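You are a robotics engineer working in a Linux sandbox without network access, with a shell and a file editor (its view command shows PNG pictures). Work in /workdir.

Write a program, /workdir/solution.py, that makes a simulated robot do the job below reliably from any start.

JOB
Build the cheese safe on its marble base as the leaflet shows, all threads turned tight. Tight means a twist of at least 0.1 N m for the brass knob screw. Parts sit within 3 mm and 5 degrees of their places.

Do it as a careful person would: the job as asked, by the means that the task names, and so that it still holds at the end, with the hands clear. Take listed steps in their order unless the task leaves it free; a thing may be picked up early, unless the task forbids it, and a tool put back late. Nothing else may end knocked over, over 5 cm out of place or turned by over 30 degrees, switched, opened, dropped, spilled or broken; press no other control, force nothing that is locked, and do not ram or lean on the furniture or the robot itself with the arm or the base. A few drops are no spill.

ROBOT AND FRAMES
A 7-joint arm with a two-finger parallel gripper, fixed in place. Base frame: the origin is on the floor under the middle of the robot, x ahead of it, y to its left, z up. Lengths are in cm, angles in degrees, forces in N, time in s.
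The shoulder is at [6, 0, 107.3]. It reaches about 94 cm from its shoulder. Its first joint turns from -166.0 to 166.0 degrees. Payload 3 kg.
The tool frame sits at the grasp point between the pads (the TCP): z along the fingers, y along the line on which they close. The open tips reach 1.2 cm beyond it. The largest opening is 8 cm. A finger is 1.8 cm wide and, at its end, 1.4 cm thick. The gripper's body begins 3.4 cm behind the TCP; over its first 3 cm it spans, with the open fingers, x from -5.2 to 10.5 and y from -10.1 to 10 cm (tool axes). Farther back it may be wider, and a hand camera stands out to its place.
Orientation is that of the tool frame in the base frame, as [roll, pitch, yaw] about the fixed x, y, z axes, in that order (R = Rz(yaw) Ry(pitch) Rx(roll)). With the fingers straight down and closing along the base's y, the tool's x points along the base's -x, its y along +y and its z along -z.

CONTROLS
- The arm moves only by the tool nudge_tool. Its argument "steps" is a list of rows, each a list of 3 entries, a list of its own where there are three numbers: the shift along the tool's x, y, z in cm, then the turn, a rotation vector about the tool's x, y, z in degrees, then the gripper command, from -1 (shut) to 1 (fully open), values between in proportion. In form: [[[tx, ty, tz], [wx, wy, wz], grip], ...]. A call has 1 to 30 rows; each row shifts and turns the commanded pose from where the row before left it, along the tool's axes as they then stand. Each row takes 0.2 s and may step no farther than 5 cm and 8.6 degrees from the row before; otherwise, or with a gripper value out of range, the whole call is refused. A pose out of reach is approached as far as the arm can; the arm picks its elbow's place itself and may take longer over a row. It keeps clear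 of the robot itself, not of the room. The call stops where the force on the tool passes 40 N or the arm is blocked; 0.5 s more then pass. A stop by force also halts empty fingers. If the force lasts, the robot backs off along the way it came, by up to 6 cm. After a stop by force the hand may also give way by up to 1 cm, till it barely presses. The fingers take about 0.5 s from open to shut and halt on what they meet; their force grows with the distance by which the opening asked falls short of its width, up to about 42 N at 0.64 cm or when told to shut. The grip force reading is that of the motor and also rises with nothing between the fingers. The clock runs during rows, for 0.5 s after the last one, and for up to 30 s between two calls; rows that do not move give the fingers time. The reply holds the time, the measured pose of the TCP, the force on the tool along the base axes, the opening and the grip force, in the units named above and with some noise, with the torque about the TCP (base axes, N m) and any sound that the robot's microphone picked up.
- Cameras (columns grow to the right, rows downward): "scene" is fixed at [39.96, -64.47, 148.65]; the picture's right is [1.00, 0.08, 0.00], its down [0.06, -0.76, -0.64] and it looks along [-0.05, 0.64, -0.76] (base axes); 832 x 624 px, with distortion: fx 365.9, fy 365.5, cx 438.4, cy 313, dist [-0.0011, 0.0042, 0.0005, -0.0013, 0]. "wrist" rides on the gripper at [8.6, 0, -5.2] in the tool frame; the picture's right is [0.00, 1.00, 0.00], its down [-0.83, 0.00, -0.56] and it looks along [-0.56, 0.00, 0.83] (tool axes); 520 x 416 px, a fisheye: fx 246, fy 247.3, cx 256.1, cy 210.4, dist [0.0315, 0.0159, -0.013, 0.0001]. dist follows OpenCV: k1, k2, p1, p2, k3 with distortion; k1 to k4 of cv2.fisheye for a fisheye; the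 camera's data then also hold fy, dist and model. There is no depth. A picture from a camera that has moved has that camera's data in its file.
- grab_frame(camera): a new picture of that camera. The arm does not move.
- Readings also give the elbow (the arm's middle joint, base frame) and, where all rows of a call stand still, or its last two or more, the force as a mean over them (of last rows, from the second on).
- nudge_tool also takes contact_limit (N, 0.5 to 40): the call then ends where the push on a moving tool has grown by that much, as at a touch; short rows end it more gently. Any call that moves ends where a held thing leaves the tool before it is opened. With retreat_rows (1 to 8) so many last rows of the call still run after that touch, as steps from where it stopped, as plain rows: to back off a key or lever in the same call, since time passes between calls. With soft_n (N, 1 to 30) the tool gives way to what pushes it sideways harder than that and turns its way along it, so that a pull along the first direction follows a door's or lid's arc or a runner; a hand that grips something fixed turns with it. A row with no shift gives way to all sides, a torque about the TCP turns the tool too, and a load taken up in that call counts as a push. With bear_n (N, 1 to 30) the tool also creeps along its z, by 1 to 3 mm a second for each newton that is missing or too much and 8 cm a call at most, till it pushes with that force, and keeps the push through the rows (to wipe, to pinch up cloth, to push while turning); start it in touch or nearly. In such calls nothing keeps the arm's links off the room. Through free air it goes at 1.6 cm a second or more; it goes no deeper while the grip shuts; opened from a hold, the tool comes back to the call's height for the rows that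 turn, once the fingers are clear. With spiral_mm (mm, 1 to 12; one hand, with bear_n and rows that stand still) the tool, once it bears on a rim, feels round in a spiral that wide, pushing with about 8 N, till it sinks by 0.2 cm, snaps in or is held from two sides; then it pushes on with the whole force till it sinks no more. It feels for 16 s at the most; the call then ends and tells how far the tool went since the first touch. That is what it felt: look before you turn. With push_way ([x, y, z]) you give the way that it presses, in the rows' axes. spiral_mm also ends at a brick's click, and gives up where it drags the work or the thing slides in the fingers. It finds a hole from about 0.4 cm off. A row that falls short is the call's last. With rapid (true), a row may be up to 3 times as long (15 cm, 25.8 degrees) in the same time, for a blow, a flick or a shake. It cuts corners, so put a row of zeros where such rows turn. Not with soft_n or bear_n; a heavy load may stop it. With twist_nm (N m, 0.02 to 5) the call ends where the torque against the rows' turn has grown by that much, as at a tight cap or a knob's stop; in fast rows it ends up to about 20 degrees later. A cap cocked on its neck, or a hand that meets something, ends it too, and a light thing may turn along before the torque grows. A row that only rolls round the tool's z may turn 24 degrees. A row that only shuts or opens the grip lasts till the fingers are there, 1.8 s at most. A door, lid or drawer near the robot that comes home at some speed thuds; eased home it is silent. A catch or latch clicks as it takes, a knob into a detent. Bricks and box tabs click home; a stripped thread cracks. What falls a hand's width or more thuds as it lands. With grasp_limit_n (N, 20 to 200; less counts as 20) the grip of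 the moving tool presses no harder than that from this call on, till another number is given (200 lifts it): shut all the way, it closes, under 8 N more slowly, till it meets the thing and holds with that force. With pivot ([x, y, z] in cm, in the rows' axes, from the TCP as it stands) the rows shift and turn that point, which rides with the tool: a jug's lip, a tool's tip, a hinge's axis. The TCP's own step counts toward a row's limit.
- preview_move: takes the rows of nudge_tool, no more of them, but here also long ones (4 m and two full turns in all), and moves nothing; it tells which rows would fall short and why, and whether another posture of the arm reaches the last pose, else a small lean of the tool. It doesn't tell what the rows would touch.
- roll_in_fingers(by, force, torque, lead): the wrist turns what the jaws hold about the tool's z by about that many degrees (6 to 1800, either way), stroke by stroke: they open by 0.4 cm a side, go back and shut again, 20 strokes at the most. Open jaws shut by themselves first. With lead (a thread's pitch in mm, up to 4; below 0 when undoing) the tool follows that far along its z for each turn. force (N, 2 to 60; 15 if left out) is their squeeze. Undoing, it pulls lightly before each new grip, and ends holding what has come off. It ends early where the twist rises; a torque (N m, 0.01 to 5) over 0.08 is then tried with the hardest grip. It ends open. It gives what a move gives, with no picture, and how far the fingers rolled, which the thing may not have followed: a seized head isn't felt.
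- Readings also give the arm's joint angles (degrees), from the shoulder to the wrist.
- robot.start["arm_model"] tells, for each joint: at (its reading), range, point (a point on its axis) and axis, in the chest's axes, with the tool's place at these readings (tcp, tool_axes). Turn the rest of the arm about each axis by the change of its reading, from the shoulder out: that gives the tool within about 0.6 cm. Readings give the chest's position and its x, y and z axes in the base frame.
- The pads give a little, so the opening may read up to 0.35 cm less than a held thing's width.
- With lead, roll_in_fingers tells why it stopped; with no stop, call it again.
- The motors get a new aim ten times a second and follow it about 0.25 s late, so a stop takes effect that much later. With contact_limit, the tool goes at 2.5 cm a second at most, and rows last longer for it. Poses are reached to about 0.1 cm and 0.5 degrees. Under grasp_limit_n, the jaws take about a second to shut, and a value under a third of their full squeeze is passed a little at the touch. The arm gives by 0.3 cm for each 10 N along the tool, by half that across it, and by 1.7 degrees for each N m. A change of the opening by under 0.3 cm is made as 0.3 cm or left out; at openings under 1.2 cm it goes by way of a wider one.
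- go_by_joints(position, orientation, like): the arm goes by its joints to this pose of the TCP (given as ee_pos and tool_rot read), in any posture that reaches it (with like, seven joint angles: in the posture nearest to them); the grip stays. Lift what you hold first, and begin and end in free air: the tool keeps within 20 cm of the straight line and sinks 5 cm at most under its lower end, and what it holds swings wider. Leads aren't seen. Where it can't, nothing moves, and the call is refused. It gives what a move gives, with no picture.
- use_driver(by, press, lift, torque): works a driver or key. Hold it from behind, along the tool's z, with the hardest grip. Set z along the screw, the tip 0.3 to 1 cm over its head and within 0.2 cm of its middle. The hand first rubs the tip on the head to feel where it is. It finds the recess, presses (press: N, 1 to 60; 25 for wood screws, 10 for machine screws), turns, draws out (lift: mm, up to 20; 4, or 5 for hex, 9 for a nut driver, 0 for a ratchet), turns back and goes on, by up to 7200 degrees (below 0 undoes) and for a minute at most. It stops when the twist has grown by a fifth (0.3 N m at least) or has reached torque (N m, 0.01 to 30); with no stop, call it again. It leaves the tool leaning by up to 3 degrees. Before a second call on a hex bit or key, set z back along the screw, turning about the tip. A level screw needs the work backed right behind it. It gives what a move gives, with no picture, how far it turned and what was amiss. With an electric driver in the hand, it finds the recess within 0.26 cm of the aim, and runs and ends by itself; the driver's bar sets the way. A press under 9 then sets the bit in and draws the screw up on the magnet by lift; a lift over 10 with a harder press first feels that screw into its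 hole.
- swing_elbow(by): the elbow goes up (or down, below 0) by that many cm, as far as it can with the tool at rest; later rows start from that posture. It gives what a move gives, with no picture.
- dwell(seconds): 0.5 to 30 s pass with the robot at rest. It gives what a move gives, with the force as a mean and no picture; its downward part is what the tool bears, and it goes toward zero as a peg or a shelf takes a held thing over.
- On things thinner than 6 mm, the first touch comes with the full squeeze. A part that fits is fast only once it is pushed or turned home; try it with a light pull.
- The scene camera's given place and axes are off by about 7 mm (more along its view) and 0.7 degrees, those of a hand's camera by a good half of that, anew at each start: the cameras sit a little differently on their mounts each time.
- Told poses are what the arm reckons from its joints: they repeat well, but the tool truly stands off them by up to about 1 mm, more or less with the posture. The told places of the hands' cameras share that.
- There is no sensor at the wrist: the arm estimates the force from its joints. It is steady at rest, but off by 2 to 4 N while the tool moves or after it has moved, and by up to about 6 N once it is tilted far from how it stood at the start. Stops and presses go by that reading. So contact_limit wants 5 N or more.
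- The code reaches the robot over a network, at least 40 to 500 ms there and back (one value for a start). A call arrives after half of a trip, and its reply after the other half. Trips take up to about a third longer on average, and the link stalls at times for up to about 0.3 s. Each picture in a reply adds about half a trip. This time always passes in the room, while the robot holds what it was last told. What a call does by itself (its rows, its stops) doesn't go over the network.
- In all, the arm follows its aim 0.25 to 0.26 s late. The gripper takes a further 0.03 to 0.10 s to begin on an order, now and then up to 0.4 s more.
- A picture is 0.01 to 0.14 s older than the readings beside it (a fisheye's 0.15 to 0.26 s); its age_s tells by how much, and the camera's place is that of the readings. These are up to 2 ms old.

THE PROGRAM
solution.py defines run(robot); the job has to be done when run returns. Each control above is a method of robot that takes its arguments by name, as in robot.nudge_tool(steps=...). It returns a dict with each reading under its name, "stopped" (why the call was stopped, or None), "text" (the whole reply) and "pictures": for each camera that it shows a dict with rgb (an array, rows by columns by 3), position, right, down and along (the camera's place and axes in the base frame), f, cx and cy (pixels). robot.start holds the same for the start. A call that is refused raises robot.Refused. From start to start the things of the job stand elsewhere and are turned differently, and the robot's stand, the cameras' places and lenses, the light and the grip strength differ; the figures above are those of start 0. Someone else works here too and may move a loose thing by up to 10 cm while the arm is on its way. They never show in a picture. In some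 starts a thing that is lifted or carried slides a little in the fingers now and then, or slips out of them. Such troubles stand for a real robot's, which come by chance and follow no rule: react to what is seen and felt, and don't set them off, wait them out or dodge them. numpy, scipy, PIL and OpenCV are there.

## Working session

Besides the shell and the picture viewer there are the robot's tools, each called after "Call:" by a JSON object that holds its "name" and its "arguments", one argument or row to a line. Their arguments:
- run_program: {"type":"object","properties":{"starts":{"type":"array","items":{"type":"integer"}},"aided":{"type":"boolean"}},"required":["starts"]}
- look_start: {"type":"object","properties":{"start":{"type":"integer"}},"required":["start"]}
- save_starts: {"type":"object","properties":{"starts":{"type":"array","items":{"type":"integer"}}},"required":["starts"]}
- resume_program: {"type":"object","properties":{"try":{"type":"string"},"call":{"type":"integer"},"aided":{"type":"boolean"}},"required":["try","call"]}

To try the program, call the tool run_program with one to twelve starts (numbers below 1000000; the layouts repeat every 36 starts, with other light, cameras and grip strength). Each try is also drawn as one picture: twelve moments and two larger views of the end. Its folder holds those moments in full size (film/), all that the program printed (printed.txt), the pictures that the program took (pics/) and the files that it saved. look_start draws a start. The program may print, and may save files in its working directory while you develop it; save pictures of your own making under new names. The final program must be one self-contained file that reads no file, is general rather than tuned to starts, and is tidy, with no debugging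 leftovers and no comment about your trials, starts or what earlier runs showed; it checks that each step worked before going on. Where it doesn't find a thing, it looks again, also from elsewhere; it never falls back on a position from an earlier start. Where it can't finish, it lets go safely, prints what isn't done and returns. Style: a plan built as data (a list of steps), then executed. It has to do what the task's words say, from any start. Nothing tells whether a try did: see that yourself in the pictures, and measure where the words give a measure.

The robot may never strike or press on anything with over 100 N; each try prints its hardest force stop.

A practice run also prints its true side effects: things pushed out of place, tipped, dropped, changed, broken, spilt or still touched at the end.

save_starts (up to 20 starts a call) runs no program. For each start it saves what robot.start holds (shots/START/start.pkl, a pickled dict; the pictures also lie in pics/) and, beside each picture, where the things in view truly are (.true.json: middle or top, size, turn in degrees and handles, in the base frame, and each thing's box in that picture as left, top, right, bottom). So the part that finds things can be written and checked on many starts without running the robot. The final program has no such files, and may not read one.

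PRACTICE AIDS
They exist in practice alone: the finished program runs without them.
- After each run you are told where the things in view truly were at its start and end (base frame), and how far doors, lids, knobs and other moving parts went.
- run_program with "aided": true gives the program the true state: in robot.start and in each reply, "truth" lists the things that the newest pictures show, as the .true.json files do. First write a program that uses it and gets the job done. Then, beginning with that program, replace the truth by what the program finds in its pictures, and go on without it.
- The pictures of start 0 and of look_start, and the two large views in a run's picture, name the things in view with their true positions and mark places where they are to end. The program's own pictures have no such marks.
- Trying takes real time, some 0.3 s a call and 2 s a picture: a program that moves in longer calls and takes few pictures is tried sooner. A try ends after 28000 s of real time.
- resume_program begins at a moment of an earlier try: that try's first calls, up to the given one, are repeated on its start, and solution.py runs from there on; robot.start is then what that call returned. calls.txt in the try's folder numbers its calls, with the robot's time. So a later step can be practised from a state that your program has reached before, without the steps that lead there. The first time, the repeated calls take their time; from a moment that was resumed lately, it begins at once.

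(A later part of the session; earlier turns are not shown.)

```bash
cd /workdir && sed -n 1,400p src/h_hands.py
```

```text
# ---------------------------------------------------------------------------------- handling

class Handling(NamedTuple):
    """How a kind of part is held."""
    height: float       # of the grasp point over the foot of the standing part
    ledge: float        # of the surface under the fingertips over that foot
    width: float        # that the fingers read when they hold it
    opening: float      # of the fingers as they come in
    yaws: range         # the hand's possible headings in the part's frame
    tilts: tuple        # the hand's possible tilts
    play: tuple         # how much the part may shift and turn in the fingers, in the tool's axes
    pinches: tuple      # the heights at which it can be taken when it has fallen over


ANY_YAW, ANY_TILT = range(0, 360, 10), (0, 10, 15, -10, -15, -20, -24, -28, -32, -36, -40, -45)
ROUND_PLAY = (0.3, 0.1, 0.05, 0.5, 1, 0)
HANDLING = {
    "sleeve": Handling(3.3, 0.0, 2.3, 4.0, ANY_YAW, ANY_TILT, ROUND_PLAY, (2.1, 3.3)),
    "shelf": Handling(2.1, 0.6, 2.7, 4.4, ANY_YAW, ANY_TILT, ROUND_PLAY, ()),
    "post": Handling(10.5, 0.0, 2.17, 3.6, range(0, 360, 90), (0,), (0.2, 0.1, 0.04, 0.7, 1, 1), (8, 10.5, 6, 3)),
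    "panel": Handling(9.8, 0.0, 0.55, 2.2, range(180, 181), (0,), (0.2, 0.03, 0.04, 0.3, 0.7, 0.3), ()),
    "roof": Handling(2.55, ROOF_PLATE, 4.27, 6.4, ANY_YAW, ANY_TILT, (0.2, 0.1, 0.04, 0.3, 0.7, 1), ()),
    "knob": Handling(1.6, 0.0, 3.3, 5.0, ANY_YAW, ANY_TILT, ROUND_PLAY, (0.9,)),
    "screw": Handling(2.75, 1.3, 0.9, 2.4, range(0, 360, 5), (10, -10), (0.15, 0.05, 0.03, 0, 0, 0), (1.45, 0.6)),
    "driver": Handling(17.7, 0.0, 3.15, 5.0, range(90, 360, 180), (0,), (0.1, 0.05, 0.04, 0.7, 1, 0), (16.5, 18)),
}
# The turns that leave a part as it was.
SYMMETRIES = {"sleeve": [UPSIDE_DOWN], "post": [UPSIDE_DOWN], "panel": [turn(180 * axis) for axis in (X, Y, Z)]}
TOPPLES = {"knob": 98, "screw": 122}       # leans from which a part falls onto its side
# Where on the pads a fallen part may be pinched, in the tool's frame.
PADS = [np.array([x, 0, z]) for x in (0, -0.35, 0.35, -0.62, 0.62) for z in (0, 0.45, 0.75, 0.92)]
ROUGH_OPENING = 3.0     # takes in the screw at any angle
SET_BLIND = {"screw": "rack", "driver": "block"}      # holders that hardly show while such a fallen part is put in
HOLDER_HIGH = {"stand": SLAB, "rack": RACK_HIGH, "block": BLOCK_HIGH}
STEEPEST, STEEPEST_SHUT = np.cos(np.radians(72)), 0.72      # the fingers' least dip; the most of their shutting
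SCOOP_TILT, PAD_STEP = 38, np.array([0, OPEN / 2 + 0.42, -1.15])
SLID_IN_FINGERS = grid(x=(1.0, 0.1), z=(2.0, 0.1), ry=(10, 1)) - (0, 0, 1.5, 0, 0, 0)
SPUN_IN_FINGERS = grid(x=(0.45, 0.15), z=(0.72, 0.12), ry=(7.5, 1.5), rz=(10, 1)) - (0, 0, 0.6, 0, 0, 0)
LEANT_IN_HOLE, LEANT_IN_SLOT = grid(rx=(5, 0.4), ry=(5, 0.4)), grid(rx=(5, 0.25))
# Where the hand holds a panel over the posts, in the base's frame.
OVER_SIDES = [SOCKET * toward(yaw) + (POST_TOP + PANEL_HIGH + 0.5) * Z for yaw in range(0, 360, 90)]
DRIVER_OUT = [(HANDLING["driver"].height + BLOCK_HIGH + 0.4) * Z]     # the same for the lifted screwdriver, in its own
# The grasps by which a thing can be slid over the table, and the width that the fingers read.
BY_ROD = [Pose((ROD_TOP - 1.6) * Z, pointing(yaw, tilt)) for yaw in ANY_YAW for tilt in (0, 15, 30)], 1.3
BY_HUB = [Pose((ROOF_SEAT + HANDLING["roof"].height) * Z, pointing(yaw)) for yaw in ANY_YAW], HANDLING["roof"].width
BY_BLOCK = [Pose((0, -4.3, 4.0), pointing(yaw, sign * tilt))
            for yaw, sign in ((90, 1), (-90, -1)) for tilt in range(0, 46, 5)], 5.9
# Sideways offsets that are tried in turn when a part does not go in.
OFFSETS = 0.1 * np.array([(x, y, 0) for x, y in ((0, 0), (0, 0), (0, 1), (0, -1), (1, 0), (-1, 0), (1, 1), (-1, -1),
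                                                 (1, -1), (-1, 1), (0, 2), (0, -2), (2, 0), (-2, 0))])


class Seat(NamedTuple):
    """Where a part can be put. A lift is the part's height over that place."""
    carrier: Thing      # None for the table
    place: Pose
    mouth: float        # the lift at which it enters
    drop: float = 0.0   # the highest lift at which it may be let go

    def pose(self, lift=0.0):
        return (self.carrier.pose @ self.place if self.carrier else self.place).raised(lift)

    def lift_of(self, part):
        return part.pose.p[2] - self.pose().p[2]

    def turned(self, step):
        """The seat with the part turned about its axis by each multiple of the step."""
        return [self._replace(place=self.place @ Pose(R=turn(yaw * Z))) for yaw in range(0, 360, step)]


def poses_of(part):
    """Poses that describe a part equally well: upright ones if there are any, else with a level y axis if it is round."""
    poses = [turned_about_middle(part.shape, part.pose, R) for R in [np.eye(3)] + SYMMETRIES.get(part.kind, [])]
    if any(pose.lean < 15 for pose in poses) or part.kind not in SPINLESS:
        return [pose for pose in poses if pose.lean < 15] or poses
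    return [pose @ Pose(R=turn((heading(pose.R[2]) + spin) * Z))
            for pose in poses for spin in ((0,) if pose.lean < 170 else (0, 30, 60))]


def lies_flat(pose):
    """Whether a panel's faces are too level for the fingers to shut on them."""
    return abs(pose.R[2, 1]) > STEEPEST_SHUT


def tipped_up(pose, short=0.0):
    """A flat panel, tipped up about its lower long edge to where it can be pinched, or so many degrees less."""
    side = -np.sign(pose.R[2, 1])
    rise = max(0.0, 90 - SCOOP_TILT - short - heading((abs(pose.R[2, 1]), pose.R[2, 2])))
    return pose @ Pose(0.3 * side * Y, turn(rise * side * X)) @ Pose(-0.3 * side * Y)


def scoop(pose, grasp):
    """The poses by which the step behind one finger's pad gets under a flat panel's edge and lifts it.

    The finger presses on a little as it rises, to keep the edge on the step. Shutting does the last 18 degrees.
    """
    R, ahead = tipped_up(pose).R @ grasp.R, -unit(pose.R[:, 2] * (1, 1, 0))
    step = R @ (PAD_STEP * (1, -np.sign(R[2, 1]), 1))
    edges = [tipped_up(pose, short)((grasp.p[0], -0.3 * np.sign(pose.R[2, 1]), PANEL_HIGH)) for short in (90, 38, 28, 18)]
    way = [Pose(edge - step + 0.15 * (edge[2] - edges[0][2]) * ahead, R) for edge in edges]
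    beside = way[0].shifted(-2.4 * ahead)
    return [beside.raised(4.5), beside] + way


def panel_grasps(pose):
    """Grasps along the upper long edge of a fallen panel. The camera sees it best from beyond its end."""
    flat = lies_flat(pose)
    for x, tilt in product((0, 1.5, 3, 4.2, 5.2, -1.5, -3, -5.2), (0,) if flat else range(-70, 71, 10)):
        grasp = Pose((x, 0, PANEL_HIGH - 0.7), pointing(180, tilt))
        down = -((tipped_up(pose) if flat else pose) @ grasp).R[2, 2]
        if down > STEEPEST and pose.R[2, 2] > -0.3:
            yield 0.4 * (1 - down) + (0.08 if flat else 0.02) * abs(x) + 0.2 * (x < 0) + 0.004 * abs(tilt), grasp


def grasps_of(part, pose):
    """The ways to hold a part that is at a pose, each as a cost and the tool's pose in the part's frame."""
    rule = HANDLING[part.kind]
    if part.kind == "panel" and part.fallen:
        yield from panel_grasps(pose)
    elif pose.lean < 15 or not rule.pinches:
        deepest = 0.4 * (part.kind == "screw" and part.fallen)      # it may stand free, on its tip
        for tilt, yaw, deeper in product(rule.tilts, rule.yaws, {0, deepest}):
            tips = TIP * np.cos(np.radians(tilt)) + FINGER_HALF * np.sin(np.radians(abs(tilt)))
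            height = max(rule.height, rule.ledge + tips + 0.12) - deeper
            yield 0.006 * abs(tilt) + deepest - deeper, Pose(height * Z, pointing(yaw, tilt))
    else:
        for R in (pointing(yaw, tilt) for yaw in range(0, 360, 90) for tilt in range(-180, 180, 5)):
            _, slope, down = -pose.R[2] @ R
            if down > STEEPEST and abs(slope) < STEEPEST_SHUT:
                for (rank, height), pad in product(enumerate(rule.pinches), PADS):
                    yield 0.4 * (1 - down) + 0.05 * rank + 0.2 * pad @ pad, Pose(height * Z - R @ pad, R)


class Push(NamedTuple):
    """A straight push with the shut fingers."""
    cost: float
    start: Pose         # of the tool
    shift: np.ndarray
    end: Pose           # of the part


def laid_flat(part, pose, level):
    """A lying part's pose once it has come to rest on a level."""
    up = pose.R[:, 1 if part.kind == "panel" else np.abs(pose.R[2]).argmax()]
    flat = turned_about_middle(part.shape, pose, pose.R.T @ swing(up * np.sign(up[2]), Z) @ pose.R)
    return flat.raised(level - flat(part.shape.cloud)[:, 2].min())


class Pusher:
    """Foresees where pushes along a lying part's own axes would take it."""

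    RUN_UP, LENGTHS = 0.8, np.arange(0, 36, 0.5)

    def __init__(self, part, scene):
        self.part, self.relief, cloud = part, Relief(scene, 0), part.shape.cloud
        self.near, self.firm = self.relief.widened(1.25), self.relief.widened(-1.5)
        self.core = np.unique(np.clip(cloud, cloud.min(0) + 0.29, cloud.max(0) - 0.29).round(1), axis=0)
        self.hand = hand_cloud(0)[hand_cloud(0)[:, 2] > -6] - TIP * Z

    def pushes(self, pose):
        """All pushes from a pose."""
        halves, round_ = np.ptp(self.part.shape.cloud, axis=0) / 2, self.part.kind in SPINLESS + ("driver",)
        if round_ and abs(pose.R[2, 2]) > 0.96:
            ways = [(toward(yaw), halves[0]) for yaw in range(0, 360, 30)]
        else:
            ways = [(sign * pose.R[:, index], halves[index]) for index in ((2,) if round_ else range(3))
                    for sign in (1, -1) if abs(pose.R[2, index]) < 0.42 and np.ptp(self.core[:, index]) > 0.1]
        for axis, half in ways:
            yield from self.along(pose, axis, half)

    def along(self, pose, axis, half):
        ahead, middle, core = unit(axis * (1, 1, 0)), pose(self.part.shape.middle), pose(self.core)
        rear, shifts = middle - half * axis, self.LENGTHS[:, None] * ahead
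        rear[2] = max(rear[2], self.relief.at(rear + 0.3 * ahead) + 0.3)
        bodies = core + (shifts + self.LENGTHS[:, None] * max(axis[2], 0) * Z)[:, None]
        levels = self.relief.at(bodies).max(1)
        firm = (self.firm.at(middle + shifts) > levels - 0.1) & (levels > 0)
        open_way = np.logical_and.accumulate(self.relief.gap(bodies) > min(0, self.relief.gap(core)) - 0.05)
        open_way[2:] &= np.logical_and.accumulate(levels > levels[0] - 0.5)[:-2]    # it drops away from the fingers
        propped = (abs(axis[2]) < 0.09) & ~firm[0] & (self.LENGTHS < 7) & (levels > levels[0] - 0.1)
        costs = 8 + self.LENGTHS + 0.5 * np.cumsum(self.near.gap(bodies) < 0)
        left = open_way & (firm | propped) & (self.LENGTHS > 0)
        for lean, yaw in product((0, 13, 26), (0, 180, 90, 270)):
            R = turn(-lean * toward(azimuth(rear) + 90)) @ pointing(heading(ahead) + yaw)
            nose = R @ turn(yaw * Z) @ -X * (1.4 if yaw % 180 else FINGER_HALF)
            tip = (rear - nose - self.RUN_UP * ahead) * (1, 1, 0)
            if not left.any() or spare_roll(Pose(tip, R)) < 25:
                continue
            tips = tip + np.vstack([[0 * ahead], shifts[1:] + self.RUN_UP * ahead])
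            heights = np.maximum.accumulate(0.2 - self.relief.gap(self.hand @ R.T + tips[:, None]))
            radii = np.linalg.norm((tips - SHOULDER)[:, :2], axis=1)
            can = np.logical_and.accumulate((heights + nose[2] < rear[2] + 0.05) & (radii > 30) & (radii < 79 + 0.3 * lean))
            for i in np.flatnonzero(left & can):
                moved, start = pose.shifted(shifts[i]), tip + max(heights[i], rear[2] - 1) * Z - TIP * R[:, 2]
                yield Push(costs[i] + 2 * (yaw % 180 > 0) + 0.1 * lean, Pose(start, R), tips[i] - tip,
                           laid_flat(self.part, moved, levels[i]) if firm[i] else moved)
            left &= ~can

    def looks_free(self, pose):
        """Whether a finger could get under a panel's long edge, or down on both sides of another part."""
        if self.part.kind == "panel":
            spots = pose([(x, 0, z) for x in range(-5, 6, 2) for z in (-0.6, PANEL_HIGH + 0.6)])
            return (spots[:, 2] - self.near.at(spots)).max() > 2.2
        spots = pose(self.part.shape.middle) + 2.5 * np.array([X, Y, -X, -Y])
        return self.near.gap(spots) > 0 and self.firm.at(spots).min() > 0

    def search(self, pose, possible):
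        """Where runs of pushes lead, the cheapest first, as (first push, pose). The first push has to be possible."""
        order, seen, expanded = count(), set(), set()
        queue = sorted((push.cost, next(order), push, push.end) for push in self.pushes(pose) if possible(push))
        while queue and len(expanded) < 500:
            cost, _, first, end = heappop(queue)
            fine, coarse = (tuple(np.round((end.p - pose.p) / step)) for step in (0.5, 2.5))
            if fine not in seen and self.looks_free(end):
                yield first, end
            for push in self.pushes(end) if coarse not in expanded else ():
                heappush(queue, (cost + push.cost, next(order), first, push.end))
            seen.add(fine)
            expanded.add(coarse)


class Hands:
    """Taking parts and putting them in."""

    def __init__(self, bench):
        self.arm, self.bench = bench.arm, bench
        self.goals = self.bound_for = None      # the seats that the part in hand may go to, and the chosen one
        self.mishaps = 0                        # since that part was taken
        self.troubled = False                   # there was one since the posts were measured

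    @property
    def held(self):
        return next(iter(self.bench.load(self.arm)), None)

    def see(self, thing, station=None):
        """Looks at a thing from over it or over a station, and finds it again if it was moved."""
        for _ in range(3):
            view = self.bench.look_from(station() if station else Pose(thing.pose.p, pointing(azimuth(thing.pose.p))))
            if self.bench.confirm(thing.ground, view):
                return view
            self.bench.find_again(thing.ground)
        raise Trouble(f"the {thing.ground.kind} could not be measured")

    # Choosing a grasp

    def tip_gap(self, tools, opening, others):
        """How far the fingertips stay from the table and from the other things."""
        corners = rectangle(2 * FINGER_HALF, opening) + rectangle(2 * FINGER_HALF, opening + 2.8)
        tips = np.vstack([tool([(x, y, TIP) for x, y in corners]) for tool in tools])
        return min(self.bench.table_gap(tips), -others.depths(tips).max())

    def ease(self, tools, opening, others, floor=-np.inf):
        """How comfortably the arm comes down through the poses: 1 with room to spare, below 0 where it can't.

        It looks no further once the result is below the floor.
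        """
        bench = self.bench

        def measures():
            for tool in tools[::-1]:
                yield 4 * bench.table_gap(tool(finger_cloud(opening)))
                yield bench.table_gap(tool(BODY_CLOUD))
                yield min(spare_reach(tool) / 1.3, spare_bend(tool) / 3, spare_roll(tool) / 12)
                yield wrist_of(tool)[2] - LINK_RADIUS - 1 - bench.table_z
            yield 4 * self.tip_gap(tools, opening, others)
            for tool in tools[::-1] + [within_reach(tools[0].raised(7))]:
                yield clearance(tool, opening, others.cloud) / 1.5

        ease = 1.0
        for measure in measures():
            ease = min(ease, measure)
            if ease < floor:
                break
        return ease

    def way_in(self, part, pose, grasp):
        """The fingers' opening and the poses by which they come to a grasp on a part that is at a pose."""
        tool, opening = pose @ grasp, HANDLING[part.kind].opening
        if part.kind == "screw" and not part.fallen:
            return opening, [tool.shifted(3 * part.carrier.pose.R @ -Y + 2 * Z), tool]
        if part.kind == "panel" and lies_flat(pose):
            return OPEN, scoop(pose, grasp)
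        return opening, [tool.varied([0, 0, -4.5, 0, 0, 0]), tool]

    def best_seat(self, part, grasp, seats, others, floor=-np.inf):
        """The easiest of the seats to reach with a grasp, with its ease; None if all are below the floor."""
        best = floor, None
        for seat in seats:
            up = seat.place.R[2] @ grasp.R
            if -up[2] > STEEPEST - 0.1 and abs(up[1]) < 0.2:
                tools = [seat.pose(lift) @ grasp for lift in (seat.mouth + 0.5, seat.drop)]
                cost = 0.0002 * abs(wrist_roll(tools[0])) + 0.003 * seat.place.lean * (part.kind == "screw")
                ease = self.ease(tools, HANDLING[part.kind].opening, others, best[0] + cost) - cost
                best = max(best, (ease, seat), key=by_first)
        return best

    def best_grasp(self, part, seats, least, doubt=0.0):
        """The best way to take a part to one of the seats: its ease, the part's pose and the grasp from that pose.

        The doubt is taken off the ease of getting to the part.
        """
        others = self.bench.surroundings(part)
        in_holder = part.kind == "screw" and not part.fallen
        beside = self.bench.surroundings(part, part.carrier) if in_holder else others
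        ups = np.array([seat.place.R[2] for seat in seats])
        options = [(cost + 0.0002 * abs(wrist_roll(pose @ grasp)), pose, grasp) for pose in poses_of(part)
                   for cost, grasp in grasps_of(part, pose) if (-ups @ grasp.R[:, 2]).max() > STEEPEST]
        merit, best = -np.inf, (least, None, None)
        for cost, pose, grasp in sorted(options, key=by_first):
            floor = max(least, merit + cost)
            if floor > 0.98:
                break
            opening, way = self.way_in(part, pose, grasp)
            ease = self.ease(way, opening, beside, floor + doubt) - doubt
            if pose.lean >= 15 and part.kind not in ("shelf", "roof") and ease > floor:
                ease = min(ease, clearance(grasp, opening, part.shape.cloud) / 0.6)
            if ease > floor:
                ease = min(ease, self.best_seat(part, grasp, seats, others, floor)[0])
            if ease > floor:
                merit, best = ease - cost, (ease, pose, grasp)
        return best

    def rests(self, part):
        """Where a part can be set down upright."""
        if part.kind == "panel":
            taken = [panel.place.p[:2] for panel in self.bench.load(part.home.carrier) if panel is not part]
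            return [seat for slot in SLOTS if all(norm(slot - at) > 2 for at in taken)
                    for seat in part.home._replace(place=Pose((*slot, SEAT))).turned(180)]
        if part.kind == "screw":        # let go along one of the rack's slots, it comes to hang by its head
            heads = [self.bench.one("rack").pose @ Pose((x, y, RACK_HIGH + 0.5), turn(yaw * Z) @ turn(dip * Y))
                     for dip in (0, 35, 55, 75, 90) for yaw in (0, 180) for x in (0, -3.5, 3.5) for _, y in SLOTS]
            return [seat for head in heads for seat in Seat(None, head @ Pose(-1.45 * Z), 1.3, 0.5).turned(90)]
        if part.kind == "driver":
            return part.home.turned(30)
        return [seat for spot in self.bench.free_spots(part) for seat in Seat(None, Pose(spot), 0.7).turned(30)]

    def beds(self, part):
        """Where a fallen part can be laid down, or left to topple, so that a slanting hand gets at its top."""
        others, rule, beds = self.bench.surroundings(part), HANDLING[part.kind], []
        for spot, yaw in product(self.bench.free_spots(part) if rule.pinches else (), range(0, 360, 30)):
            tools = [Pose(spot + 2.5 * Z + 0.4 * rule.pinches[0] * toward(yaw), pointing(yaw + flip, tilt))
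                     for flip, tilt in ((180, 38), (0, -45))]
            if max(self.ease([tool], rule.opening, others, 0.6) for tool in tools) > 0.6:
                for lean in (90, TOPPLES[part.kind]) if part.kind in TOPPLES and part.pose.lean > 130 else (90,):
                    R = turn(yaw * Z) @ turn(lean * Y)
                    bed = Pose(spot - R @ part.shape.middle, R)
                    beds += Seat(None, bed.raised(spot[2] - bed(part.shape.cloud)[:, 2].min()), 0.7).turned(90)
        return beds

    def options(self, part, seats):
        """Where a part could be taken, the best first: the given seats, or places from which to take it anew."""
        over = part.fallen and 15 < part.pose.lean < (165 if part.kind in SYMMETRIES else 181)
        if not (over and part.kind in ("post", "screw")):
            yield seats
        if part.fallen:
            yield self.rests(part)
        if over:
            yield self.beds(part)

    def plan(self, part, seats):
        """A grasp for the best of the options, which become the goals; None if there is none."""
        for least in (0.2, 0.0) if part.fallen else (-0.4,):
            for goals in filter(None, self.options(part, seats)):
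                ease, pose, grasp = self.best_grasp(part, goals, least)
                if grasp:
                    dbg("grasp", part.kind, "yaw", hand_yaw(grasp.R), "tilt", tilt_of(grasp), (ease, tilt_of(pose @ grasp), pose.lean), grasp.p, "to", goals[0].carrier and goals[0].carrier.kind, goals[0].place.lean)
                    part.pose, self.goals = pose, goals
                    return grasp
        return None

    # Pushing a part to where it can be taken

    def best_push(self, part, seats):
        """The first of the pushes that take a part to where it can be grasped; None if there are none."""
        others, was = self.bench.surroundings(part), poses_of(part)[0]

        def possible(push):
            way = [push.start.shifted(share * push.shift) for share in (0, 0.5, 1)]
            return self.ease(way, 0, others, 0.15) > 0.15

        try:
            ends, tried = Pusher(part, self.bench.scene(part)).search(was, possible), []
            for push, part.pose in islice(ends, 300):
                if part.kind != "panel" and any(norm(part.pose.p - p) < 1.5 + 0.3 * len(tried) for p in [was.p] + tried):
                    continue
                tried.append(part.pose.p)
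                if any(self.best_grasp(part, goals, 0.1, 0.45)[2] for goals in filter(None, self.options(part, seats))):
                    dbg("push", part.kind, push.shift, "from", was(part.shape.middle), "toward", part.pose(part.shape.middle), push.start.p)
                    return push
        finally:
            part.pose = was
        return None

    def dislodge(self, part, seats):
        """Does one thing toward getting at a fallen part, and looks where it then lies."""
        if part.kind == "screw" and (tool := self.rough_pinch(part)):
            self.fish_out(part, tool)
        elif push := self.best_push(part, seats):
            self.shove(part, push)
```

```bash
cd /workdir && sed -n 401,791p src/h_hands.py
```

```text
        else:
            self.give_room(part)
        self.arm.grip(OPEN)
        part.lost = not self.bench.examine(part)
        if part.lost:
            raise Trouble(f"the {part.kind} went astray")

    def shove(self, part, push):
        """Pushes a part once. A long push toward the table's edge stops short, for a look."""
        arm, bench = self.arm, self.bench
        wary = norm(push.shift) > 8 and bench.from_edge(push.end(part.shape.middle)) < 5
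        shift = push.shift - 4 * wary * unit(push.shift)
        arm.grip(0)
        bench.fly(push.start)
        arm.creep(push.start)
        arm.feel(push.start.shifted(shift), 9, 0.5)
        part.pose = push.end.shifted((arm.pose.p - push.start.p - push.shift) * (1, 1, 0))
        arm.move(arm.aim.shifted(-0.6 * unit(shift)))
        arm.lift(5, 9)

    def give_room(self, part):
        """Slides the safe, or the screwdriver's block if that is nearer, away from a fallen part."""
        base, block, driver = map(self.bench.one, ("base", "block", "driver"))

        def gap(thing):
            cloud = thing.pose.inverse()(part.pose(part.shape.cloud))[:, :2]
            return np.linalg.norm(np.maximum(np.abs(cloud) - thing.shape.cloud[:, :2].max(0), 0), axis=1).mean()

        def away(thing, needed, most, *hold):
            return 0.3 < gap(thing) < 14 and self.make_way(
                thing, lambda: (14 - gap(thing)) / 4 + max(0.0, lack_of_reach(needed())), most, *hold)

        if not (gap(block) + 2 < gap(base) and driver.carrier is block and
                away(block, lambda: driver.pose(DRIVER_OUT), 9, *BY_BLOCK) or
                away(base, lambda: base.pose(OVER_SIDES), 12, *(BY_HUB if self.bench.roofed(base) else BY_ROD),
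                     *self.bench.load(base))):
            part.hemmed_in = True
            raise Trouble(f"the hand cannot get at the {part.kind}")

    def rough_pinch(self, part):
        """A pose at which the fingers get round the screw, at whatever angle to it; None if there is none."""
        others, middle, best = self.bench.surroundings(part), part.pose(part.shape.middle), (0.0, None)
        for tilt, yaw, pad in product((0, 15, -15, 30, -30, -45), ANY_YAW, PADS):
            tool = Pose(middle, pointing(yaw, tilt)) @ Pose(-pad)
            if self.tip_gap([tool], ROUGH_OPENING, others) > best[0] / 4:
                ease = self.ease([tool @ Pose(-4.5 * Z), tool], ROUGH_OPENING, others, best[0])
                best = max(best, (min(ease, 0.5) - 0.002 * abs(tilt) - 0.1 * abs(pad[0]), tool), key=by_first)
        dbg("rough", best[0], best[1] and tilt_of(best[1]))
        return best[1]

    def fish_out(self, part, tool):
        """Pinches a part at a pose of the tool, and lets it go where there is room."""
        arm, before = self.arm, tool @ Pose(-4.5 * Z)
        arm.grip(ROUGH_OPENING)
        self.bench.fly(before)
        arm.creep(before)
        arm.move(before)
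        self.pinch(part, tool)
        part.hand_to(arm)
        arm.creep(before)
        self.put_away(part)

    def put_away(self, part):
        """Lowers a part onto free table, however it is held, and lets go."""
        arm, spot = self.arm, next(self.bench.free_spots(part))
        lowest = min(part.pose(part.shape.cloud)[:, 2].min(), arm.pose(finger_cloud(0))[:, 2].min())
        tool = Pose(spot + (arm.pose.p[2] - lowest) * Z, turn((azimuth(spot) - azimuth(arm.aim.p)) * Z) @ arm.aim.R)
        self.bench.fly(tool)
        arm.feel(tool.raised(-0.5), 7, 0.3)
        arm.grip(max(ROUGH_OPENING, HANDLING[part.kind].opening))
        part.hand_to(None)
        part.fallen = True
        arm.lift(6, 9)

    # Taking a part

    def come_near(self, part, seats):
        """Brings the open hand close to a part, measuring it on the way, and returns the grasp."""
        arm, bench = self.arm, self.bench
        for _ in range(8):
            grasp, planned = self.plan(part, seats), part.pose
            if not grasp:
                if not part.fallen:
                    break
                self.dislodge(part, seats)
                continue
            opening = self.way_in(part, part.pose, grasp)[0]
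            arm.grip(opening if part.kind == "screw" else min(OPEN, opening + 2))

            def before():
                return self.way_in(part, part.pose, grasp)[1][0]

            views = [self.see(part, before)]
            if planned.gap(part.pose)[0] < 1.0 and planned.gap(part.pose)[1] < 10:
                arm.creep(before())
                views.append(arm.picture())
                if bench.confirm(part.ground, views[-1], 0.2):
                    if part.kind == "panel" and not part.fallen:
                        part.pose = bench.fit(part, views, (0.1, 0.03, 0.02, 1, 0, 0.3), moves=LEANT_IN_SLOT).pose
                    if part.kind == "post" and not part.fallen:
                        bench.fit_lean(part, views)
                    if part.colours is None:
                        bench.learn_colours(part, views)
                    if planned.gap(part.pose)[1] < 4 or part.kind != "post":
                        return grasp
        raise Trouble(f"the hand cannot get at the {part.kind} or at its place")

    def pinch(self, part, tool):
        """Shuts the fingers at a pose. Where their tips come close over something, they feel for it first."""
        arm, others = self.arm, self.bench.surroundings(part)
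        deeper = tool.raised(-0.4 if part.kind == "screw" else -0.2)
        if self.tip_gap([deeper], arm.opening, others) < 0:
            arm.creep(tool.raised(0.5))
            arm.move(tool if arm.feel(tool.raised(-0.75), pace=0.1) else arm.aim.raised(0.1))
        else:
            arm.creep(tool)
        arm.grip(0)

    def scoop_up(self, beside, *way):
        """Gets a finger under a flat panel, then lifts and shuts in one go, before the panel can slide away."""
        arm = self.arm
        arm.creep(beside.raised(0.6))
        over = 0.0 if arm.feel(beside, 7, 0.15) else arm.pose.p[2] - beside.p[2] + 0.08
        arm.move(beside.raised(over))
        arm.creep(way[0].raised(over), 12)
        arm.go(through([station_of(pose.raised(over)) for pose in way], 1.2), opening=0)

    def pick(self, part, seats):
        """Takes a part in such a way that it can go into one of the seats, or come nearer to that."""
        arm, rule, holder = self.arm, HANDLING[part.kind], part.carrier
        if holder and not part.home:
            part.home = Seat(holder, part.place, HOLDER_HIGH[holder.kind] - part.place.p[2])
        grasp = self.come_near(part, seats)
        opening, (before, *way, tool) = self.way_in(part, part.pose, grasp)
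        arm.grip(opening)
        arm.move(before)
        if way:
            self.scoop_up(*way, tool)
        else:
            self.pinch(part, tool)
        dbg("width", part.kind, arm.width)
        if not rule.width - (0.5 if part.fallen else 0.25) < arm.width < rule.width + 0.25:
            arm.grip(opening)
            arm.creep(tool.varied([0, 0, -3, 0, 0, 0]) if way else before)
            part.misses += 1
            part.lost = part.fallen or part.misses > 1
            raise Trouble(f"the fingers missed the {part.kind}")
        # The shutting fingers centre the part between them and square it up.
        miss = Pose() if way else tool.inverse() @ arm.pose
        part.place = (grasp @ Pose(miss.p * (1, 0, 1), turn(turn_of(miss.R) * Y))).inverse()
        part.carrier, part.misses, self.bound_for, self.mishaps = arm, 0, None, 0
        if part.kind == "post" and 3 < min(part.pose.lean, 180 - part.pose.lean) < 45:      # it may stick in a pit
            arm.creep(arm.aim.shifted(2.3 * part.pose.R[:, 2] * np.sign(part.pose.R[2, 2])), 15)
        elif holder or part.fallen:
            arm.lift(part.home.mouth + 0.9 if holder else 2)
        if part.kind == "screw" and holder:
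            arm.creep(arm.aim.shifted(before.p - tool.p), 15)

    def measure_hold(self, part, view):
        """Measures how a part sits in the fingers."""
        if self.arm.width < 0.25:
            raise Trouble(f"the {part.kind} is no longer in the fingers")
        view.blockers, grasp, cloud = [], part.place.inverse(), part.shape.cloud
        odd = part.fallen and tilt_of(grasp) > 16
        shape = (FALLEN_SHAPES if odd else HELD_SHAPES)[part.kind]
        play = (0.15, 0.04, 0.15, 0.5, 2, 0) if odd else HANDLING[part.kind].play
        pinch = part.pose(np.clip(grasp.p, cloud.min(0) + 0.2, cloud.max(0) - 0.2))
        level = Pose(pinch, turn((heading(view.tool.R[:, 1]) - 90) * Z))
        if part.kind == "screw":
            fit = fit_pose([view], shape, part.pose, play, level, grid(x=(0.4, 0.05)), 0.7, (3, 2, 1.5))
        elif part.kind == "driver" and odd:     # with its tip out of sight, only a lean toward a finger shows
            fit = fit_pose([view], shape, part.pose, (0, 0.04, 0, 0.5, 0, 0), level)
        else:
            overlap = max(part.pose(cloud)[:, 2].max() - view.tool.p[2] + 1.5, 0)
            fit = fit_pose([view], shape, part.pose, play, level, SLID_IN_FINGERS[SLID_IN_FINGERS[:, 2] > -overlap])
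        if part.kind == "roof" and fit.quality < 0.8:
            fit = fit_pose([view], shape, part.pose, (0.1, 0.1, 0.1, 0.3, 0.7, 1), level, SPUN_IN_FINGERS)
        dbg_fit(part.kind, [view], shape, part.pose, fit, "held")
        if fit.quality > 0.45:
            part.pose = fit.pose

    # Putting it in

    def points_seen(self, part, carrier, tool):
        """How much of a carrier would show past the part in the fingers."""
        view = self.arm.last_view.imagined(tool, [(part.shape, tool @ part.place)])
        return len(view.sight(self.bench.outline_of(carrier), carrier.pose)[0])

    def lookout(self, part, carrier, tool):
        """A pose near the tool's from which the carrier would show, and how much of it."""
        poses = [within_reach(tool.shifted(by * toward(hand_yaw(tool.R)))) for by in range(3, 22, 2)]
        return max(((pose, self.points_seen(part, carrier, pose)) for pose in poses),
                   key=lambda entry: min(entry[1], 90) - norm(entry[0].p - tool.p))

    def release_lift(self, part, seat):
        """The least lift at which the hand is still clear of what is around a seat."""
        others, opening, lift = self.bench.surroundings(part), HANDLING[part.kind].opening, seat.drop
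        while lift > 0.05 and self.ease([seat.pose(lift - 0.1) @ part.place.inverse()], opening, others, 0.45) > 0.45:
            lift -= 0.1
        return lift

    def insert(self, part):
        """Brings the held part over one of its goals, lowers it until it is in, and lets go."""
        arm, bench = self.arm, self.bench
        seat = self.bound_for = self.best_seat(part, part.place.inverse(), self.goals, bench.surroundings(part))[1]
        if seat is None:
            raise Trouble(f"the {part.kind} has turned in the fingers")
        carrier = seat.carrier
        spread = (3 if part.kind == "driver" and part.fallen else 1) * (1 + 0.4 * self.mishaps)

        def tool(lift, offset=np.zeros(3)):
            return seat.pose(lift).shifted(turn(seat.pose().yaw * Z) @ offset) @ part.place.inverse()

        in_sight = carrier and part.kind != "roof" and all(
            self.points_seen(part, carrier, tool(seat.mouth + over)) > 35 for over in (0.5, HEADROOM))
        if in_sight:
            view = self.see(carrier, lambda: tool(seat.mouth))
        else:
            if carrier and self.lookout(part, carrier, tool(seat.mouth + 6.8))[1] > 60:
                self.see(carrier, lambda: self.lookout(part, carrier, tool(seat.mouth + 6.8))[0])
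            view = bench.look_from(tool(seat.mouth))
        self.measure_hold(part, view)
        bench.fly(tool(seat.mouth))
        arm.creep(tool(seat.mouth + 0.5))
        for offset in spread * OFFSETS @ turn(22 * self.mishaps * Z):
            view = arm.picture()
            self.measure_hold(part, view)
            if in_sight and not bench.confirm(carrier, view, 0.15):
                raise Trouble(f"the {carrier.kind} is not under the {part.kind}")
            arm.move(tool(seat.mouth + 0.3, offset))
            if not arm.feel(tool(seat.mouth - 0.6, offset), 7, 0.15):
                dbg("stuck", part.kind, offset, seat.pose(seat.mouth).inverse()(part.pose.p))
                if not carrier:
                    return self.let_go(part, seat)
                if part.kind == "knob" and seat.lift_of(part) > seat.mouth - 0.42:
                    arm.feel_round(9)
                    offset = seat.pose().inverse()(part.pose.p) * (1, 1, 0)
                    dbg("spiral", offset, seat.lift_of(part))
            if seat.lift_of(part) < seat.mouth - 0.42:
                release = self.release_lift(part, seat)
                arm.feel(tool(release if release > 0.05 else -0.35, offset), 9 if carrier else 6, 0.4 if carrier else 0.15)
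                dbg("down", part.kind, offset, release, seat.lift_of(part) - release)
                if seat.lift_of(part) < release + 0.25 or not carrier:
                    return self.let_go(part, seat)
            arm.creep(arm.aim.raised(seat.mouth + 0.5 - seat.lift_of(part)), 20)
        raise Trouble(f"the {part.kind} does not go in")

    def let_go(self, part, seat):
        """Leaves a part in its seat. It counts as lost unless it is then seen there."""
        arm = self.arm
        arm.grip(HANDLING[part.kind].opening)
        part.place, part.carrier, part.fallen = seat.place, seat.carrier, not seat.carrier
        arm.lift(6, 9)
        if part.fallen:
            arm.grip(OPEN)
            part.lost = not self.bench.examine(part)
        elif part.kind != "screw":
            part.lost = not self.sits(part, arm.picture())

    def sits(self, part, view):
        """Whether a picture shows a part at its place."""
        if part.kind == "screw":
            head = part.pose(np.c_[patch(0.4), np.full(len(patch(0.4)), SCREW_HIGH - 0.1)])
            sign = Clues([view], self.bench.scene(part), part).at(head).mean()
            dbg("screw colour", sign)
            return sign > 0.15
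        if part.kind == "driver":
            return self.bench.fit(part, [view], (0.1, 0.1, 0.1, 0.7, 0.7, 0), frame=part.pose.raised(2),
                                  moves=LEANT_IN_HOLE).quality > 0.45
        fit = self.bench.fit(part, [view], (0.08, 0.08, 0.15, 0, 0, 0))
        return fit.quality > 0.5 and abs(fit.x[2]) < 0.3

    def transfer(self, part, seats):
        """Gets a part into one of the seats, by way of resting places where one grasp won't do."""
        for _ in range(5):
            if part.lost or part.hemmed_in:
                self.retrieve(part)
            if part.carrier is seats[0].carrier:
                return
            if part is not self.held:
                if part.fallen and part.kind in SET_BLIND:
                    self.see(self.bench.one(SET_BLIND[part.kind]))
                self.pick(part, seats)
            self.insert(part)
        raise Trouble(f"the {part.kind} did not get to its place")

    def touch(self, point, R):
        """The height over the table at which the shut fingertips meet something at a point."""
        arm, tool = self.arm, Pose(point + TIP * Z, R)
        arm.grip(0)
        arm.creep(tool.raised(1.5))
        arm.feel(tool.raised(-0.6), 7, 0.15)
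        height = arm.pose.p[2] - TIP - self.bench.table_z
        arm.move(arm.aim.raised(2))
        return height

    # After a mishap

    def recover(self):
        """Gets the hand clear. A part that it still holds is kept at first, then set down, at last just put away."""
        arm, part = self.arm, self.held
        arm.grip(0 if part else min(OPEN, max(arm.opening, arm.width + 1.5)))
        if part and arm.width < 0.25:
            part.hand_to(None)
            part.lost = True
        arm.lift(2.5, 20)
        self.mishaps, self.troubled = self.mishaps + 1, True
        if self.held and self.mishaps > 3:
            self.put_away(part)
            part.lost = True
        elif self.held and self.mishaps > 1:
            self.goals = self.mishaps > 2 and part.fallen and self.beds(part) or self.rests(part)
            self.insert(part)

    def is_seated(self, part, seat):
        """Whether a part that got away is seen in a seat."""
        carrier, was, fell = seat.carrier, seat.carrier.pose, part.place
        view = self.bench.look_from(Pose(seat.pose().p, pointing(azimuth(fell.p))))
        part.place, part.carrier, part.lost = seat.place, carrier, False
        if self.sits(part, view) or self.bench.confirm(carrier, view) and self.sits(part, view):
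            part.fallen = False
        else:
            carrier.pose, part.place, part.carrier, part.lost = was, fell, None, True
        return not part.lost

    def retrieve(self, part):
        """Finds a part that got away: in its seat, back in its holder or wherever it fell."""
        arm, bench = self.arm, self.bench
        part.hand_to(None)
        part.hemmed_in = False
        bench.fly(arm.aim)
        arm.grip(OPEN)
        for seat in () if part.misses else (self.bound_for, part.home):
            if seat and seat.carrier and norm((seat.pose().p - part.pose.p)[:2]) < 3 and self.is_seated(part, seat):
                return
        bench.trace(part)

    # Bringing things within reach

    def make_way(self, holder, lack, most, *hold):
        """If lack() is above zero, slides a holder over free table, by so much at the most, to where it is not.

        Tells whether it was slid.
        """
        bench, was = self.bench, holder.pose
        if lack() <= 0:
            return False
        cloud, half = bench.surroundings(holder, *bench.load(holder)).cloud, holder.shape.cloud[:, :2].max(0)

        def merit(shift):
            beyond = [np.abs(was.shifted(share * shift).inverse()(cloud)[:, :2]) - half for share in (0.3, 0.65, 1)]
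            corners = was.shifted(shift)([(x, y, 0) for x, y in rectangle(*2 * half)])
            room = min(1.5, min(map(bench.from_edge, corners)) + 1, *(b.max(1).min() for b in beyond))
            if room < 0:
                return -np.inf
            holder.pose = was.shifted(shift)
            return room - 0.1 * norm(shift) - 3 * max(lack() + 0.5, 0)

        shift = max([np.zeros(3)] + [length * toward(angle) for length in np.linspace(most / 9, most, 9)
                                     for angle in range(0, 360, 15)], key=merit)
        dbg("make way", holder.kind, shift, merit(shift), lack())
        holder.pose = was
        if shift.any():
            self.slide(holder, shift, *hold)
        return shift.any()

    def slide(self, holder, shift, grasps, width, *gripped):
        """Slides a holder over the table by one of the grasps, given in its frame."""
        arm, bench, opening = self.arm, self.bench, min(OPEN, width + 2)
        others = bench.surroundings(holder, *gripped)

        def merit(grasp):
            tool = holder.pose @ grasp
            return (min(self.ease([tool], opening, others), spare_reach(tool.shifted(shift)))
                    - 0.002 * abs(wrist_roll(tool)) - 0.004 * tilt_of(tool))

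        grasp = max(grasps, key=merit)
        dbg("slide", holder.kind, shift, merit(grasp), tilt_of(grasp))
        arm.grip(opening)
        self.see(holder, lambda: holder.pose @ grasp)
        arm.creep(within_reach((holder.pose @ grasp).raised(4), 0.3))
        arm.creep(holder.pose @ grasp)
        arm.grip(0)
        start = arm.pose.p
        if abs(arm.width - width) < 0.3:
            arm.feel(arm.aim.shifted(shift), 30, 0.25)
        arm.grip(opening)
        moved = (arm.pose.p - start) * (1, 1, 0)
        holder.pose, holder.slid = holder.pose.shifted(moved), holder.slid + moved
        arm.lift(5, 9)
        self.see(holder, lambda: holder.pose @ grasp)
```

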